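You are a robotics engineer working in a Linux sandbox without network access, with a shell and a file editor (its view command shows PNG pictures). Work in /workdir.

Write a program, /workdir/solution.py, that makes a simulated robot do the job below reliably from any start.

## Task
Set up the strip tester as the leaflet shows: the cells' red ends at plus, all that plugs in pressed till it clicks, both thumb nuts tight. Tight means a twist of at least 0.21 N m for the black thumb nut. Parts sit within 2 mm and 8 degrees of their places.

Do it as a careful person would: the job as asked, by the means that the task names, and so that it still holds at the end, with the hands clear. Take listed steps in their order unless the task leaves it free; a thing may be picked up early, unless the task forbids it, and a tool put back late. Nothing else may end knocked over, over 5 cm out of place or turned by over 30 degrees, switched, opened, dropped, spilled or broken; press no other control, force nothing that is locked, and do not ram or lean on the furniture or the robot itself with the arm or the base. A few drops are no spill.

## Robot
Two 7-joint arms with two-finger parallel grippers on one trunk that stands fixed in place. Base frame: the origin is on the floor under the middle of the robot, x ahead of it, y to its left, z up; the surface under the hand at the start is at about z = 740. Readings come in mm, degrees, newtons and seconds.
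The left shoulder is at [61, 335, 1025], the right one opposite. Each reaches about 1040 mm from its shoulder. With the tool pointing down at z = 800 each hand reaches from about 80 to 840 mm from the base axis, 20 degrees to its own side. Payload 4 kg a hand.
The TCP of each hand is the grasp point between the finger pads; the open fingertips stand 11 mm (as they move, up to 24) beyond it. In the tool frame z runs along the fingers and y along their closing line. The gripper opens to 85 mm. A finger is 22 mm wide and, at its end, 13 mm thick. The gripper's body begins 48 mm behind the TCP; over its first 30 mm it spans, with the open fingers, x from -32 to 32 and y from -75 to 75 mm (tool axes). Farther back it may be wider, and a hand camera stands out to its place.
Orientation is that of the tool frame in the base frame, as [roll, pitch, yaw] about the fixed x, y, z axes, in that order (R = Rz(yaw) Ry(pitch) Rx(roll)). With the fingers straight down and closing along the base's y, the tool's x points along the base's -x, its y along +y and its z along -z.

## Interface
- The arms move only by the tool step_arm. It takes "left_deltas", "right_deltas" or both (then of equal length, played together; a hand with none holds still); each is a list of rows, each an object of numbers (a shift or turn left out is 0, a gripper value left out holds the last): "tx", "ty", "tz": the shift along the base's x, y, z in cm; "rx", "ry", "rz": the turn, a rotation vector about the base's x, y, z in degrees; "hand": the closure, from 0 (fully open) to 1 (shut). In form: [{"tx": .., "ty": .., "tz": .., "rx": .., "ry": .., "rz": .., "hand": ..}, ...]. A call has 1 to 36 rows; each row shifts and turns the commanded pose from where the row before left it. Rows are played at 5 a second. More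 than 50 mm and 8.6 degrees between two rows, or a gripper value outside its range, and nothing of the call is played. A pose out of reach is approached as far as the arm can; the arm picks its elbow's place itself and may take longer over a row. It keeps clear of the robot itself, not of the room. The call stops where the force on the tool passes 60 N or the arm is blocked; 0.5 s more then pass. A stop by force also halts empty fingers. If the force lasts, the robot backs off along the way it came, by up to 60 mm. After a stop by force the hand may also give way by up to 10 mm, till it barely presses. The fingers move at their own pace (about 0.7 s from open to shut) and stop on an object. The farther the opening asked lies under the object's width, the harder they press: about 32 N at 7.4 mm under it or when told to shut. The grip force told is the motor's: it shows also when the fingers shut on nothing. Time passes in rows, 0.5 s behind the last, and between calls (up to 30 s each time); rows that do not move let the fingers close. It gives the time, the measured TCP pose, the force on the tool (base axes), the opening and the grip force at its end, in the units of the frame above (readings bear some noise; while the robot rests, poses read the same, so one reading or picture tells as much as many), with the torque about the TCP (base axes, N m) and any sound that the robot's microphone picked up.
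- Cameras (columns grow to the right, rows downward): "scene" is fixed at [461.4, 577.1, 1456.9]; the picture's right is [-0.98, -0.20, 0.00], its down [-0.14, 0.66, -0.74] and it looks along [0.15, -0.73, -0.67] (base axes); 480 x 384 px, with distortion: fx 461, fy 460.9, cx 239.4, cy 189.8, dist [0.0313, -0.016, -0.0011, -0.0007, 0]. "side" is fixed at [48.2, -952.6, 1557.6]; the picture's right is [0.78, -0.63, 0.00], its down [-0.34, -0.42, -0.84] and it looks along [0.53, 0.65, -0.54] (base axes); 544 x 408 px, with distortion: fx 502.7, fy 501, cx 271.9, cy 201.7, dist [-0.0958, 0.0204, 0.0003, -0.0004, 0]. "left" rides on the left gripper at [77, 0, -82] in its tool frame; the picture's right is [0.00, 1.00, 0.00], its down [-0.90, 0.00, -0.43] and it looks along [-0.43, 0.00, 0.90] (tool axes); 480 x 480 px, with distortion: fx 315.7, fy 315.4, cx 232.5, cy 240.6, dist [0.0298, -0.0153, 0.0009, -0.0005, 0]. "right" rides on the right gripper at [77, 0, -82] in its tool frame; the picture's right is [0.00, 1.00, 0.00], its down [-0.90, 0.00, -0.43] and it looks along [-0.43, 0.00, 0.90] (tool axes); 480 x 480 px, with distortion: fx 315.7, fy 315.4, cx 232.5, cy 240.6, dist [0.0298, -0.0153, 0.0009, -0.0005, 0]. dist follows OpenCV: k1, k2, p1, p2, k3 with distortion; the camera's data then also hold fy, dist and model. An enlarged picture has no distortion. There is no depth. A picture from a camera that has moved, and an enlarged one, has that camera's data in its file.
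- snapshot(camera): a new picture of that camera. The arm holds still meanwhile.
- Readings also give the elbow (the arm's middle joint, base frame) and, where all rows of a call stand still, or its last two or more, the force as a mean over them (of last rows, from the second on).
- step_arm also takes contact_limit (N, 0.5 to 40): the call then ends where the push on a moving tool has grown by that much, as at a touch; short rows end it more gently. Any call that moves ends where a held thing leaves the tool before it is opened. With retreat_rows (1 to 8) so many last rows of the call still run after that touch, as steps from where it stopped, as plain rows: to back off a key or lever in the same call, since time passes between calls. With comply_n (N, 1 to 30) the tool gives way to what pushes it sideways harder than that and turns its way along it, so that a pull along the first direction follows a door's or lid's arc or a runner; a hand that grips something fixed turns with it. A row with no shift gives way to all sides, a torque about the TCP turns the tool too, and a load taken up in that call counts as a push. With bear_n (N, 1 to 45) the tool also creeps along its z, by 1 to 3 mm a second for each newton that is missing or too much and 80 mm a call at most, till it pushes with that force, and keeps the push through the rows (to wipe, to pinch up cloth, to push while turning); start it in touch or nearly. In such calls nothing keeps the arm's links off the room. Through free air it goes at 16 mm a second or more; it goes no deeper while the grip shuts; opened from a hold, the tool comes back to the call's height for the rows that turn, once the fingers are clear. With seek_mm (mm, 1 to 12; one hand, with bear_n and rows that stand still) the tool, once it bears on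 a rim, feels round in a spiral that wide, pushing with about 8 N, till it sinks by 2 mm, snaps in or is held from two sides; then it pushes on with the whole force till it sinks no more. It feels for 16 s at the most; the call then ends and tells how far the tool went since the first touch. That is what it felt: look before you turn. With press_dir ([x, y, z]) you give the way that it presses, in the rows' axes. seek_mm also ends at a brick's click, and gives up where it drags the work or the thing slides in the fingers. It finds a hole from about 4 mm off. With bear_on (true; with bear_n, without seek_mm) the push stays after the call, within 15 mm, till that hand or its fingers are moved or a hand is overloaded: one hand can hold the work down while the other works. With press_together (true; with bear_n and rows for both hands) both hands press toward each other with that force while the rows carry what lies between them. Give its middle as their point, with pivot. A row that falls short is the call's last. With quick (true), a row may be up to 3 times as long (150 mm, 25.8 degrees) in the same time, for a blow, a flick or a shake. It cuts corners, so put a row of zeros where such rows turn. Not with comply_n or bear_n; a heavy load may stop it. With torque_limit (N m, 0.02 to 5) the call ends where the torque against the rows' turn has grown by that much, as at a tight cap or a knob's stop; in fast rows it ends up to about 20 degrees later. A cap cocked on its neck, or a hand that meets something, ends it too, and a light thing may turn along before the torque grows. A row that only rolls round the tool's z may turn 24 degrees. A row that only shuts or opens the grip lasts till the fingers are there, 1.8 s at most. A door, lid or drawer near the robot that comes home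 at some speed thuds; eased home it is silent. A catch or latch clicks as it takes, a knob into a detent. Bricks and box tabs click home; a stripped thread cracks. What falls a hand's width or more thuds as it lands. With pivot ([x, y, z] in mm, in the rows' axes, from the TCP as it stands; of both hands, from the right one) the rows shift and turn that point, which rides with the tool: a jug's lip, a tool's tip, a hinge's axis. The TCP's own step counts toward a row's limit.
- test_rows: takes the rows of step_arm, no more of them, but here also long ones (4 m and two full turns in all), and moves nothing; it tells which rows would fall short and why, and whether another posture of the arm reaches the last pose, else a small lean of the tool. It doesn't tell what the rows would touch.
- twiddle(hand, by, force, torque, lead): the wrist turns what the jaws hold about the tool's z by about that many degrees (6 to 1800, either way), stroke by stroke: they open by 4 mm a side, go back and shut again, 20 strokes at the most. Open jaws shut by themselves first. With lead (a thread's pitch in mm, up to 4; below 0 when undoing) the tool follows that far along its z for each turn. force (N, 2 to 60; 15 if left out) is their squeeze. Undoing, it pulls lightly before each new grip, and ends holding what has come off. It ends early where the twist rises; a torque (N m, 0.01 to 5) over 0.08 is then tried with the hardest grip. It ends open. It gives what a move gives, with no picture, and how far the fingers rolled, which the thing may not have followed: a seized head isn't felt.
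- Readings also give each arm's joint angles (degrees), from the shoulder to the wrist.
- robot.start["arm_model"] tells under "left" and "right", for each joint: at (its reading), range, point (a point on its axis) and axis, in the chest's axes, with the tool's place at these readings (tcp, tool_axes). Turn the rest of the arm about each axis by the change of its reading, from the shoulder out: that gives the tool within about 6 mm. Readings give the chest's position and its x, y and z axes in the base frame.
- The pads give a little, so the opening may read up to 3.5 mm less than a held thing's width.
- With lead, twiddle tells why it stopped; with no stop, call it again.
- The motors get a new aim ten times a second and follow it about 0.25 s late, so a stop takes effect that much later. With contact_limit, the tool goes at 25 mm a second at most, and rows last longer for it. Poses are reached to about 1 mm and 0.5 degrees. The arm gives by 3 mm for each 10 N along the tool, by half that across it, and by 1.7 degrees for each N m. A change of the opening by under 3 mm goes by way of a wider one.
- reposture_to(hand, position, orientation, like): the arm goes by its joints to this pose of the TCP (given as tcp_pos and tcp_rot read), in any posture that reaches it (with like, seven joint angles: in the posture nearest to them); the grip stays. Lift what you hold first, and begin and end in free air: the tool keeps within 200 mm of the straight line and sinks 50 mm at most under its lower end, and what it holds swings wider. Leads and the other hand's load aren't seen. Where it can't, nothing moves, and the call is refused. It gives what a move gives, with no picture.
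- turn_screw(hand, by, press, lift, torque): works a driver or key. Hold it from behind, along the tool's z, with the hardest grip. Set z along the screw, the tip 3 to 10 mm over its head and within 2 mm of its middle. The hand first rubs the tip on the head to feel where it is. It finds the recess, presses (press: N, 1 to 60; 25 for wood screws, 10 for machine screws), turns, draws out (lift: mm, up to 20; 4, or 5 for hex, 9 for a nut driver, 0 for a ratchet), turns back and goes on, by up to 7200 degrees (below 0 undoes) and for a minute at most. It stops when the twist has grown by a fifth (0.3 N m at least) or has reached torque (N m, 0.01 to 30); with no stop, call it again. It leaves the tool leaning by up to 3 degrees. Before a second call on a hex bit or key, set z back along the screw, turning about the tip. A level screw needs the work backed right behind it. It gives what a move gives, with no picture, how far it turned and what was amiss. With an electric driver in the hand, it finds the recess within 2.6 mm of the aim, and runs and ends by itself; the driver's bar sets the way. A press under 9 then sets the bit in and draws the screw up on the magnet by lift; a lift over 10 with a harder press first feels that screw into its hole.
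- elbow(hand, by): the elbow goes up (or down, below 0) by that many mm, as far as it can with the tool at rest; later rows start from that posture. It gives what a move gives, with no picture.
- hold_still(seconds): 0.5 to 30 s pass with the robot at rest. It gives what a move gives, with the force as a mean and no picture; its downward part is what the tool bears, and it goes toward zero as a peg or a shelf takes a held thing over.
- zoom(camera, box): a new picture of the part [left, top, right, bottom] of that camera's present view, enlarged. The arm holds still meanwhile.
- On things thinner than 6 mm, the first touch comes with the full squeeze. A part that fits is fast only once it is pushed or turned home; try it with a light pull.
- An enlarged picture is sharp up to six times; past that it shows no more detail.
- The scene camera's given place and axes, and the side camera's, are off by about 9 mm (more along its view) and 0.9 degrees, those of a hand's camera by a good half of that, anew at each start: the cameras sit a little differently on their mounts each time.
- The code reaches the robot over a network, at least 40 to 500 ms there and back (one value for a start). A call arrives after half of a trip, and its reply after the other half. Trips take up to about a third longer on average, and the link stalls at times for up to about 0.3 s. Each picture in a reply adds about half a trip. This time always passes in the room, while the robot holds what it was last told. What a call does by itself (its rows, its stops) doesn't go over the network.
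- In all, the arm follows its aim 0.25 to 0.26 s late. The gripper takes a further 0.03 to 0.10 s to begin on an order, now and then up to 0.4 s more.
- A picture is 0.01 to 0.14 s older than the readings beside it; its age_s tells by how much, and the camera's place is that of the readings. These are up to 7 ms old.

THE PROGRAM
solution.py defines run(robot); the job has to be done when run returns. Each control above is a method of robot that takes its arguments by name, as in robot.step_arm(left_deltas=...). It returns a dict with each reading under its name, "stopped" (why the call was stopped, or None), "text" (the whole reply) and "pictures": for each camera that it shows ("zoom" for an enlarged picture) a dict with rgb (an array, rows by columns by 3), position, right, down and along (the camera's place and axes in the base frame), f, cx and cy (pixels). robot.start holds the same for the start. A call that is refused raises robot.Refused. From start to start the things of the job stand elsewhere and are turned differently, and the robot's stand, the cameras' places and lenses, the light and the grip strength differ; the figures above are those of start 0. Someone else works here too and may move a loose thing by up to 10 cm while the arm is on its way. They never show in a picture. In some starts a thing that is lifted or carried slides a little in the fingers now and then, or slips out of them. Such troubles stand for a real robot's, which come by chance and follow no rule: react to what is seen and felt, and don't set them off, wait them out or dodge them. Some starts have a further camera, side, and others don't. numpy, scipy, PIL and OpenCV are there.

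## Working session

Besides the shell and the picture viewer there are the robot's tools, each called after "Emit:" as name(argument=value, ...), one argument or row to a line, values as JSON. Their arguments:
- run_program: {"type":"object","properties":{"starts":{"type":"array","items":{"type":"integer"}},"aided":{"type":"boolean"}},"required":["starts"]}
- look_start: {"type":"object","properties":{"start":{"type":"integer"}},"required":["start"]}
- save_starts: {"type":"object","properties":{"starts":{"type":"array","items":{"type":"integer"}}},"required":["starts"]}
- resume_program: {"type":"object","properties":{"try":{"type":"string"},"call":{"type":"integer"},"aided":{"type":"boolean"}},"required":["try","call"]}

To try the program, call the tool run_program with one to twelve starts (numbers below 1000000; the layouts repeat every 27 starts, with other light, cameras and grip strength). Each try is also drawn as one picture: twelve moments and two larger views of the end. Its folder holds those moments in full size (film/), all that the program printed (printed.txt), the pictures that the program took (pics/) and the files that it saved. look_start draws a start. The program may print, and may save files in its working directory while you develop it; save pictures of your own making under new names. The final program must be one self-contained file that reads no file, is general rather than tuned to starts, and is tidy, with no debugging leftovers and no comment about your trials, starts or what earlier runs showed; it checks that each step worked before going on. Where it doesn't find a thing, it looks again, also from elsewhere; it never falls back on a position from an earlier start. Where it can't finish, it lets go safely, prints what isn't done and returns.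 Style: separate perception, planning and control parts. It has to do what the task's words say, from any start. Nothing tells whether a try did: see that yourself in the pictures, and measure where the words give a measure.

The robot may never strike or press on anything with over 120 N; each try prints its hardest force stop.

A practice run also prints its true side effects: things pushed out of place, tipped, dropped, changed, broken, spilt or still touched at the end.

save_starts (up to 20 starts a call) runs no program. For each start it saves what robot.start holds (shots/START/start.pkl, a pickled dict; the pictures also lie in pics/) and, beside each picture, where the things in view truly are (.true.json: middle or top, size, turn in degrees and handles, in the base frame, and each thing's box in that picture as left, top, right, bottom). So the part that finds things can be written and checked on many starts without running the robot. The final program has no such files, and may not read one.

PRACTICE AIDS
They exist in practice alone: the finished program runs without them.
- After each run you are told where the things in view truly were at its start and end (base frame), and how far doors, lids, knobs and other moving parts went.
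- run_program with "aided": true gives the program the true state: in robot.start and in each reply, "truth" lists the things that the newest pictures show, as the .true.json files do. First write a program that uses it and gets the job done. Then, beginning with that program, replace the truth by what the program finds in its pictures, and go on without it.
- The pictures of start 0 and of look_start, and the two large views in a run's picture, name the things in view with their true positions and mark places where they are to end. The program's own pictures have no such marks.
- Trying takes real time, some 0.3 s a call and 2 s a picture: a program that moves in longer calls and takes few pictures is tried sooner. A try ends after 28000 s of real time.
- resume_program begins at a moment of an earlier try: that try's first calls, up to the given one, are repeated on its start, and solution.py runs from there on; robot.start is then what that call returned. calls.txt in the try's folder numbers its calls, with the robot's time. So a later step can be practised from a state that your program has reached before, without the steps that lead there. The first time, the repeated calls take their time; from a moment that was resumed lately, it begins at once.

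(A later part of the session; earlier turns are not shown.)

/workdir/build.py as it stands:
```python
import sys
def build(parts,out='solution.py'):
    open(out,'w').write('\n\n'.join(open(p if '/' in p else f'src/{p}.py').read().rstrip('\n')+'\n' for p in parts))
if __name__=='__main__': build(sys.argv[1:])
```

```bash
cd /workdir && ls && wc -l src/* && cat mk.sh && cat t_bench.py && cat t_plan.py
```

```text
build.py
cal
dev.py
exlib.py
lg.py
ll.sh
mk.sh
montage.py
pics
rl.py
runs
sh.sh
shots
solution.py
src
src_old1
src_old2
start0
t1.py
t2.py
t_ba.py
t_bench.py
t_c1.py
t_c2.py
t_cal.py
t_cal2.py
t_cal3.py
t_d1.py
t_d2.py
t_det.py
t_det2.py
t_dims.py
t_find.py
t_fit.py
t_fit2.py
t_grip.py
t_h2.py
t_hard.py
t_hb.py
t_joint.py
t_kin.py
t_m1.py
t_m2.py
t_m3.py
t_m4.py
t_m5.py
t_mos.py
t_or.py
t_plan.py
t_route.py
t_s1.py
t_st.py
tester.json
truths.py
v
v0.pkl
    11 src/p0_head.py
   364 src/p10_job.py
   209 src/p1_geometry.py
   199 src/p2_hand.py
   178 src/p3_kit.py
   196 src/p4_vision.py
   105 src/p5_tester.py
   259 src/p6_parts.py
    97 src/p7_bench.py
   250 src/p8_plan.py
   152 src/p8b_route.py
    97 src/p9_rig.py
    74 src/x_debug.py
    40 src/x_e1.py
    89 src/x_lib.py
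     1 src/x_model.py
    35 src/x_survey.py
    17 src/x_t1.py
  2373 total
#!/bin/bash
cd /workdir; python3 build.py p0_head p1_geometry p2_hand p3_kit p4_vision p5_tester p6_parts p7_bench p8_plan p8b_route p9_rig p10_job "$@" && python3 -c "import solution" && (python3 -m pyflakes solution.py 2>/dev/null | grep -v redefinition; true)
exec(open('t_det.py').read().split("if __name__")[0])
BY={k.name:k for k in [*KINDS,*HOLDERS]}
def make_bench(k):
    s,T,arms,V=pickle.load(open(f'cal/{k}.pkl','rb'));b=Bench(T)
    for a in arms.values():a.home=Pose([380,a.side*470,1030],tool_axes(a.side*70))
    P=[Part(BY[n],Pose(p,R)) for n,p,R in pickle.load(open(f'cal/parts{k}.pkl','rb'))]
    b.fixtures=[p for p in P if p.kind in HOLDERS];b.add_loose([p for p in P if p.kind not in HOLDERS])
    if not os.path.exists(f'cal/cloud{k}.npy'):
        S=[v for v in V if v.tag=='survey'];C=[v for v in V if v.tag=='scout']
        np.save(f'cal/cloud{k}.npy',np.vstack([stereo_points(a,c) for a,c in [(S[i],S[i+1]) for i in(0,1,3,4,6,7,9,10)]+list(zip(C[::2],C[1::2]))]))
    b.map_clutter(np.load(f'cal/cloud{k}.npy'));return b,list(arms.values())
def show(b):
    H=Relief(b).layers[0];im=cv2.applyColorMap(np.clip(np.sqrt(np.maximum(H-740,0))*14,0,255).astype('u1'),cv2.COLORMAP_TURBO)*(H>700)[...,None].astype('u1')
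    return im[::-1,::-1].copy()
if __name__=='__main__':
    o=[]
    for k in sys.argv[1:]:
        t0=time.time();b,arms=make_bench(k);t1=time.time();o.append(show(b));print(t1-t0,time.time()-t1)
    montage(o,'v/a.png',2,.62,sys.argv[1:])
exec(open('t_bench.py').read().rsplit("if __name__",1)[0])
def frontier(step,todo):
    if step[0][0] is not BLOCK or len(todo)==len(step):return todo
    i=[step.index(t) for t in step if t not in todo]
    return [t for t in todo if step.index(t) in(min(i)-1,max(i)+1)]
for k in sys.argv[1:]:
    b,arms=make_bench(k);T=b.tester.pose;busy=None;t0=time.time();print('layout',k,T.p[:2].round(),end=': ')
    for step in LEAFLET:
        todo=list(step);n=0
        while todo and n<12:
            n+=1;fr=frontier(step,todo);kind=fr[0][0]
            if kind is BLOCK and len(todo)==6: fr=[min(todo,key=lambda t:abs((T@t[1]).p[1]))]
            fr=[t for t in fr if t[0] is kind];goals=[T@t[1] for t in fr]
            m=best_move(b,arms,[p for p in b.loose if p.kind is kind],goals,busy)
            if m is None: print('NONE',kind.name);break
            busy=m.arm;b.loose.remove(m.part)
            g=m.part.pose.inverse()@m.pick
            from copy import copy
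            gs=grasps_of(kind);al=(Pose.stack([m.part.pose])[0]@kind.turns)[:,None]@gs.poses[None];d=np.linalg.norm(al.p-m.pick.p,axis=-1)+np.abs(al.R-m.pick.R).sum((-1,-2))*10
            gi=np.unravel_index(d.argmin(),d.shape);c,tl=stances(m.arm,kind,m.goal,gs[[gi[1]]],Relief(b),m.fitting);tip=((tl[0]@gs.poses[gi[1]].inverse())@kind.turns).tilt.min()
            if m.cost>9: print(f"[put{c[0]:.0f} q{gs.costs[gi[1]]:.1f} tip{tip:.0f} lean{angle_between(tl.R[0,:,2],-UP):.0f}]",end='')
            print(f"{kind.name.split()[-1][:3]}{m.arm.name[0].upper()}{'' if m.fitting else '*'}{m.cost:.1f}/{angle_between(m.pick.R[:,2],-UP):.0f}°w{m.width:.0f}",end=' ',flush=True)
            if m.fitting: b.fitted.append(Part(kind,m.goal));todo.remove(fr[goals.index(m.goal)])
            else: b.loose.append(Part(kind,m.goal))
    print(round(time.time()-t0),'s')
```

```bash
cd /workdir && cat src/p10_job.py
```

```text
# ======================================================================================
# Control: the job
# ======================================================================================

TIGHT = 0.31


class Job:
    """Surveys the bench and fits the parts in the leaflet's order, checking each."""

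    def __init__(self, robot):
        self.rig = Rig(robot)
        self.arms = self.rig.arms
        self.bench = None
        self.busy = None
        self.done = [set() for _ in LEAFLET]

    # ---- Getting about

    def employ(self, arm):
        """Have only this arm out over the bench."""
        if self.busy not in (None, arm):
            self.travel(self.busy, self.busy.home)
            self.rig.untangle(self.busy)
        self.busy = arm

    def travel(self, arm, goal, opening=None, held=None, relief=None):
        """Move through free air to a goal, if need be by way of a fresh posture. Gives whether the hand got there."""
        relief = relief or Relief(self.bench)
        points, pads = bulk([arm.opening, opening or arm.opening], held)
        for target in (goal, arm.home, goal):
            if self.rig.follow(arm, route(relief, arm, target, points, pads), opening):
                return False
            distance, angle = arm.pose.gap(arm.drawn_in(goal))
            if distance < 5 and angle < 3:
                return True
            if target is arm.home:
                self.rig.untangle(arm, True)
        arm.shunned.append(goal)
        return False

    # ---- Looking

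    def survey(self):
        """Find the tester, calibrate the hand cameras on it, and map the parts and the clutter."""
        guess = rough_tester([View(picture) for picture in self.rig.robot.start["pictures"].values()])
        for attempt in range(3):
            if attempt or guess is None:
                for arm in self.arms:
                    self.rig.glide(arm, arm.home.shifted([-60 * attempt, 0, 0]))
                guess = rough_tester(self.rig.room_views())
            if guess is None:
                continue
            rows, closeups, scouts = self.sweep(guess)
            views = [view for row in rows for view in row]
            tester = calibrate(views + closeups, guess)
            if tester:
                break
        else:
            raise Trouble("the tester was not found")
        white_balance(views, tester)
        self.bench = bench = Bench(tester)
        bench.add_loose(find_parts(views, tester.apply(SEARCH_MIDDLE), SEARCH_HALF, bench.missing, bench.fixed))
        bench.fixtures = find_parts(views, tester.apply([-170, 0, 0]), (110, 290), dict.fromkeys(HOLDERS, 1),
                                    bench.fixed + bench.loose)
        bench.map_clutter(np.vstack([stereo_points(a, b) for row in rows + scouts for a, b in zip(row, row[1:])]))

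    def sweep(self, tester):
        """Take the survey's pictures: rows of views of the table, close views of the tester, and pairs of the leaflets."""
        def look(arm, station, *zoom):
            self.rig.glide(arm, station)
            return self.rig.picture(arm, *zoom)

        rows, closeups, scouts = [], [], []
        self.rig.glide(self.arms[1], self.arms[1].home)
        for arm in self.arms:
            near, far = survey_stations(arm, tester)
            rows.append([look(arm, station) for station in near])
            closeups.append(look(arm, tester_station(arm, tester), tester.apply([0, -20, 0]), 130))
            rows.append([look(arm, station) for station in far])
            scouts.append([look(arm, station) for station in scout_stations(arm, tester)])
            self.rig.glide(arm, arm.home)
            self.rig.untangle(arm)
        return rows, closeups, scouts

    def look_round(self, place):
        """Pictures of a place from several sides."""
        relief, views, target = Relief(self.bench), [], np.r_[place[:2], TABLE + 15]
        arm = min(self.arms, key=lambda arm: vantage(relief, arm, target, -UP, 300)[1] + (arm is not self.busy))
        self.employ(arm)
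        for sight in [(0.1, 0.3, -1), (0.4, 0, -1), (0.1, -0.3, -1), (-0.2, 0, -1)]:
            pose, cost = vantage(relief, arm, target, sight, 300)
            if np.isfinite(cost):
                self.travel(arm, pose, FULL_OPENING, relief=relief)
                views.append(self.rig.picture(arm))
        return views

    def rescan(self, place, views=None):
        """Look round a place: check the loose parts there, and find those that are missing."""
        bench, views = self.bench, views or self.look_round(place)
        for part in list(bench.loose):
            if np.linalg.norm((part.centre - place)[:2]) < 110 and len(views_of(part, views)) > 2:
                if settle(part, views, self.blockers(part)).score < 0.7 * FOUND:
                    bench.loose.remove(part)
        for rests in (fallen, stranded):
            if bench.missing and len(views) > 1:
                found = find_parts(views, place, (170, 170), bench.missing, [bench.tester, *bench.fitted, *bench.loose], rests)
                for part in found:
                    part.certain = True
                bench.add_loose(found)

    def search(self, kind, near):
        """Look for the missing parts of a kind: near a point first, then all over the table."""
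        places = [self.bench.tester.pose.apply([x, y, 0]) for x in (-160, 60) for y in (-300, -100, 100, 300)]
        for place in [near] + sorted(places, key=lambda place: np.linalg.norm(place - near)):
            if not self.bench.missing[kind]:
                break
            self.rescan(place)

    def blockers(self, part):
        """The things that may hide a part."""
        return [thing.placed for thing in [self.bench.tester, *self.bench.fitted, *self.bench.loose] if thing is not part]

    def sight(self, arm, part, spread, reaches):
        """A part as a close picture from where the hand is shows it."""
        view = self.rig.picture(arm, part.centre, max(part.kind.shape.radius + 20, 40))
        return refit(part, [view], self.blockers(part), spread, reaches)

    # ---- Handling

    def take(self, move):
        """Pick up a part. Gives it with its pose in the tool's frame, or None."""
        arm, part, bench, rig = move.arm, move.part, self.bench, self.rig
        self.employ(arm)
        relief = Relief(bench)
        opening = roomy_opening(Relief(bench, part), move.pick, move.width)
        points, pads = bulk([opening])
        if not self.travel(arm, hover(relief, arm, move.pick, points), opening, relief=relief):
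            return None
        seen = self.sight(arm, part, [3, 3, 0, 0, 0, 6], (3, 2, 1.2, 0.8))
        bench.loose.remove(part)
        if seen.score < FOUND:
            if not part.certain:
                self.search(part.kind, part.centre)
                return None
            seen = part
        distance, angle = seen.pose.gap(part.pose)
        pick = seen.pose @ part.pose.inverse() @ move.pick
        way = np.clip(relief.shortfall(pick, points, 7) + 8, 25, 70) * way_out(pick)
        if distance > 3 or angle > 4 or not self.travel(arm, pick.shifted(way), relief=relief):
            bench.loose.append(seen)
            return None
        rig.slide(arm, pick, 5, contact_limit=5)
        if arm.pose.gap(pick)[0] < 3:
            rig.follow(arm, [0])
        held = Held(seen.kind, arm.pose.inverse() @ seen.pose)
        if abs(arm.opening - held.width) > 3:
            rig.release(arm, opening, way)
            arm.shunned.append(pick)
            self.search(part.kind, part.centre)
            return None
        rig.slide(arm, arm.aim.raised(28), 9)
        return held

    def bring(self, arm, held, goal, fitting):
        """Carry a part to just over a goal and see how it sits in the fingers.

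        Gives the part as held and the tool pose that puts it at the goal; that is None if it can't be done.
        """
        kind, relief = held.kind, Relief(self.bench)
        snug = Relief(self.bench, sleeved=[goal]) if fitting and kind is SLEEVE else relief
        guesses = [held.squared().pose] + [held.pose] * int(held.pose.gap(held.squared().pose)[1] > 2.5)
        held = held.squared()
        for _ in range(2):
            cost, tool = holding_stance(snug, arm, held, goal, fitting)
            if cost > 2 * BLOCKED or arm.opening < held.width - 4:
                return held, None
            cargo = held.pose.apply(kind.shape.points)
            above = tool.raised(max(kind.lead * fitting + 8, relief.shortfall(tool, cargo, 5) + 4))
            if not self.travel(arm, above, held=held, relief=relief) or arm.opening < held.width - 4:
                return held, None
            view = self.rig.picture(arm, arm.pose.apply(held.centre), max(kind.shape.radius + 12, 30))
            seen = seen_in_hand(kind, view, guesses)
            if seen.score < FOUND:
                break
            distance, angle = seen.pose.gap(held.pose)
            tool, held, guesses = tool @ held.pose @ seen.pose.inverse(), seen, [seen.pose]
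            if distance < 3 and angle < 4:
                break
        return held, tool

    def insert(self, arm, kind, tool):
        """Lower the held part into its place. Gives whether it went home."""
        rig = self.rig

        def short():
            return arm.pose.p[2] - tool.p[2]

        def home():
            return short() < 2.5 and (not kind.clicks or "snap" in rig.sounds)

        rig.heard("snap")
        entry = tool.raised(kind.lead + 4)
        rig.follow(arm, [*map(arm.drawn_in, in_rows([arm.aim, entry], 5, 2) + in_rows([entry, tool.raised(-3)], 2.5))], contact_limit=4)
        if short() > max(kind.lead - 3, 2.5):
            rig.seek(arm, 10, 4)
        if not home():
            rig.slide(arm, arm.aim.raised(-max(short(), 0) - 6), 1.5, contact_limit=13 if kind.clicks else 7)
        return home()

    def let_go(self, arm, held):
        """Open the fingers and draw them off the part. Gives the part where it was left."""
        part, tool = Part(held.kind, arm.pose @ held.pose), arm.pose
        opening = roomy_opening(Relief(self.bench, sleeved=[part.pose] * (held.kind is SLEEVE)), tool, held.width)
        self.bench.loose.append(part)
        height = np.clip(Relief(self.bench).shortfall(tool, bulk([opening])[0], 7) + 5, 15, 60)
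        self.rig.release(arm, opening, height * way_out(tool))
        self.bench.loose.remove(part)
        return part

    def set_down(self, arm, held, rest=None):
        """Put the held part on the table: in a given pose if that can be done, else wherever is best."""
        for _ in range(3):
            if arm.opening < held.width - 4:
                return self.search(held.kind, arm.pose.p)
            if rest is None:
                relief = Relief(self.bench)
                rests = rest_poses(self.bench, Part(held.kind, arm.pose @ held.pose), relief)
                rest = min(rests, key=lambda pose: holding_stance(relief, arm, held, pose, False)[0])
            held, tool = self.bring(arm, held, rest, False)
            if tool:
                self.rig.slide(arm, tool.raised(-8), 2.5, contact_limit=3)
                part = self.let_go(arm, held)
                return self.bench.add_loose([Part(part.kind, laid_flat(part.kind, part.pose) or rest)])
            rest = None
        raise Trouble(f"the {held.kind.name} could not be put down")

    def fit(self, arm, held, goal):
        """Fit the held part to its place and check it. Gives whether it sits there."""
        for _ in range(2):
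            held, tool = self.bring(arm, held, goal, True)
            if tool is None:
                break
            if self.insert(arm, held.kind, tool):
                self.let_go(arm, held)
                return self.inspect(arm, Part(held.kind, goal), tool)
            self.rig.slide(arm, tool.raised(held.kind.lead + 10), 5)
        self.set_down(arm, held)
        return False

    def inspect(self, arm, part, tool):
        """See whether a part that was let go at a tool pose sits in its place, and enter it as fitted or loose."""
        bench, views = self.bench, None
        bench.fitted.append(part)
        self.travel(arm, hover(Relief(bench), arm, tool, bulk([arm.opening])[0]))
        seen = self.sight(arm, part, [1.5, 1.5, 0, 0, 0, 2], (2, 1.2, 0.8))
        if seen.score < 1.3 * FOUND:
            views = self.look_round(part.centre)
            seen = refit(part, views, self.blockers(part), [1.5, 1.5, 0, 0, 0, 2], (2, 1.2))
        if seen.score > FOUND and (part.kind.clicks or seen.pose.gap(part.pose)[0] < 1.7):
            return True
        bench.fitted.remove(part)
        if seen.score > FOUND:
            bench.loose.append(seen)
        else:
            self.rescan(part.centre, views)
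        return False

    def press(self, part):
        """Press a fitted part home with the shut fingertips."""
        arm, tool = pressing_stance(Relief(self.bench, part), self.arms, part)
        if arm:
            self.employ(arm)
            if self.travel(arm, tool.raised(15), 0.1):
                self.rig.slide(arm, tool.raised(-6), 2, contact_limit=11)
                self.rig.slide(arm, tool.raised(20), 10)

    def tighten(self, nut):
        """Run a thumb nut down its post stroke by stroke, and turn it tight."""
        rig, bench = self.rig, self.bench
        down = nut.pose.raised(-NUT_TRAVEL)
        arm, stroke = nut_stroke(Relief(bench, nut), self.arms, down, self.busy)
        if arm:
            self.employ(arm)
        if not (arm and self.travel(arm, stroke[0].raised(30), 38)):
            raise Trouble("a thumb nut is out of reach")
        rig.slide(arm, stroke[0].raised(1), 5, contact_limit=5)
        arc, stride = STROKE_STEP * (len(stroke) - 1), 24 if angle_between(stroke[0].R[:, 2], -UP) < 5 else 16

        def at(angle):
            return stroke[0].swung(about_z(-angle), down.p)

        def swing(first, last):
            return [at(angle) for angle in np.linspace(first, last, int(abs(last - first) / stride) + 2)[1:]]

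        def reached():
            return (stroke[0].heading - arm.pose.heading + 20) % 360 - 20

        def comes_tight():
            rig.follow(arm, [0])
            twists = [0.0]
            for angle in np.arange(reached(), arc, 3)[1:16]:
                rig.follow(arm, [at(angle)])
                twists.append((arm.torque + np.cross(arm.pose.p - down.p, arm.force) / 1000)[2])
                if twists[-1] > TIGHT + 0.07 or np.mean(twists[-2:]) > TIGHT:
                    return True
            return False

        for _ in range(int(1.6 * 360 * NUT_TRAVEL / THREAD_PITCH / arc) + 3):
            if rig.follow(arm, [24, *swing(0, arc)], quick=True, torque_limit=0.13) and comes_tight():
                rig.release(arm, 38, 30 * UP)
                bench.fitted[bench.fitted.index(nut)] = Part(NUT, down)
                return
            rig.follow(arm, [38, *[pose.raised(1) for pose in swing(reached(), 0)]], quick=True)
        raise Trouble("a thumb nut did not come tight")

    # ---- The whole

    def do_step(self, step, done):
        """Fit all the parts of one step of the leaflet; done collects the places that are filled."""
        bench, tries = self.bench, 0
        while len(done) < len(step):
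            kind, places = next_places(step, done, bench.tester.pose)
            tries += 1
            if tries > 10:
                raise Trouble(f"a {kind.name} could not be fitted")
            if not any(part.kind is kind for part in bench.loose):
                self.search(kind, bench.tester.centre)
            parts = [part for part in bench.loose if part.kind is kind]
            if not parts:
                raise Trouble(f"a {kind.name} was not found")
            move = best_move(bench, self.arms, parts, list(places.values()), self.busy)
            if move is None:
                raise Trouble(f"no way to fit a {kind.name} was found")
            held = self.take(move)
            if held and not move.fitting:
                self.set_down(move.arm, held, move.goal)
            elif held and self.fit(move.arm, held, move.goal):
                done.update(k for k, place in places.items() if place is move.goal)
                tries = 0
                if kind is NUT:
                    self.tighten(bench.fitted[-1])
            if self.rig.heard("pop"):
                for part in bench.fitted:
                    if part.kind.clicks and np.linalg.norm(part.centre - move.goal.p) < 60:
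                        self.press(part)

    def do(self):
        self.survey()
        for step, done in zip(LEAFLET, self.done):
            self.do_step(step, done)

    def finish(self):
        if self.bench and self.busy:
            self.travel(self.busy, self.busy.home)


def run(robot):
    job = Job(robot)
    try:
        job.do()
    except (Trouble, robot.Refused) as trouble:
        print(f"Stopped: {trouble}.")
    job.finish()
```

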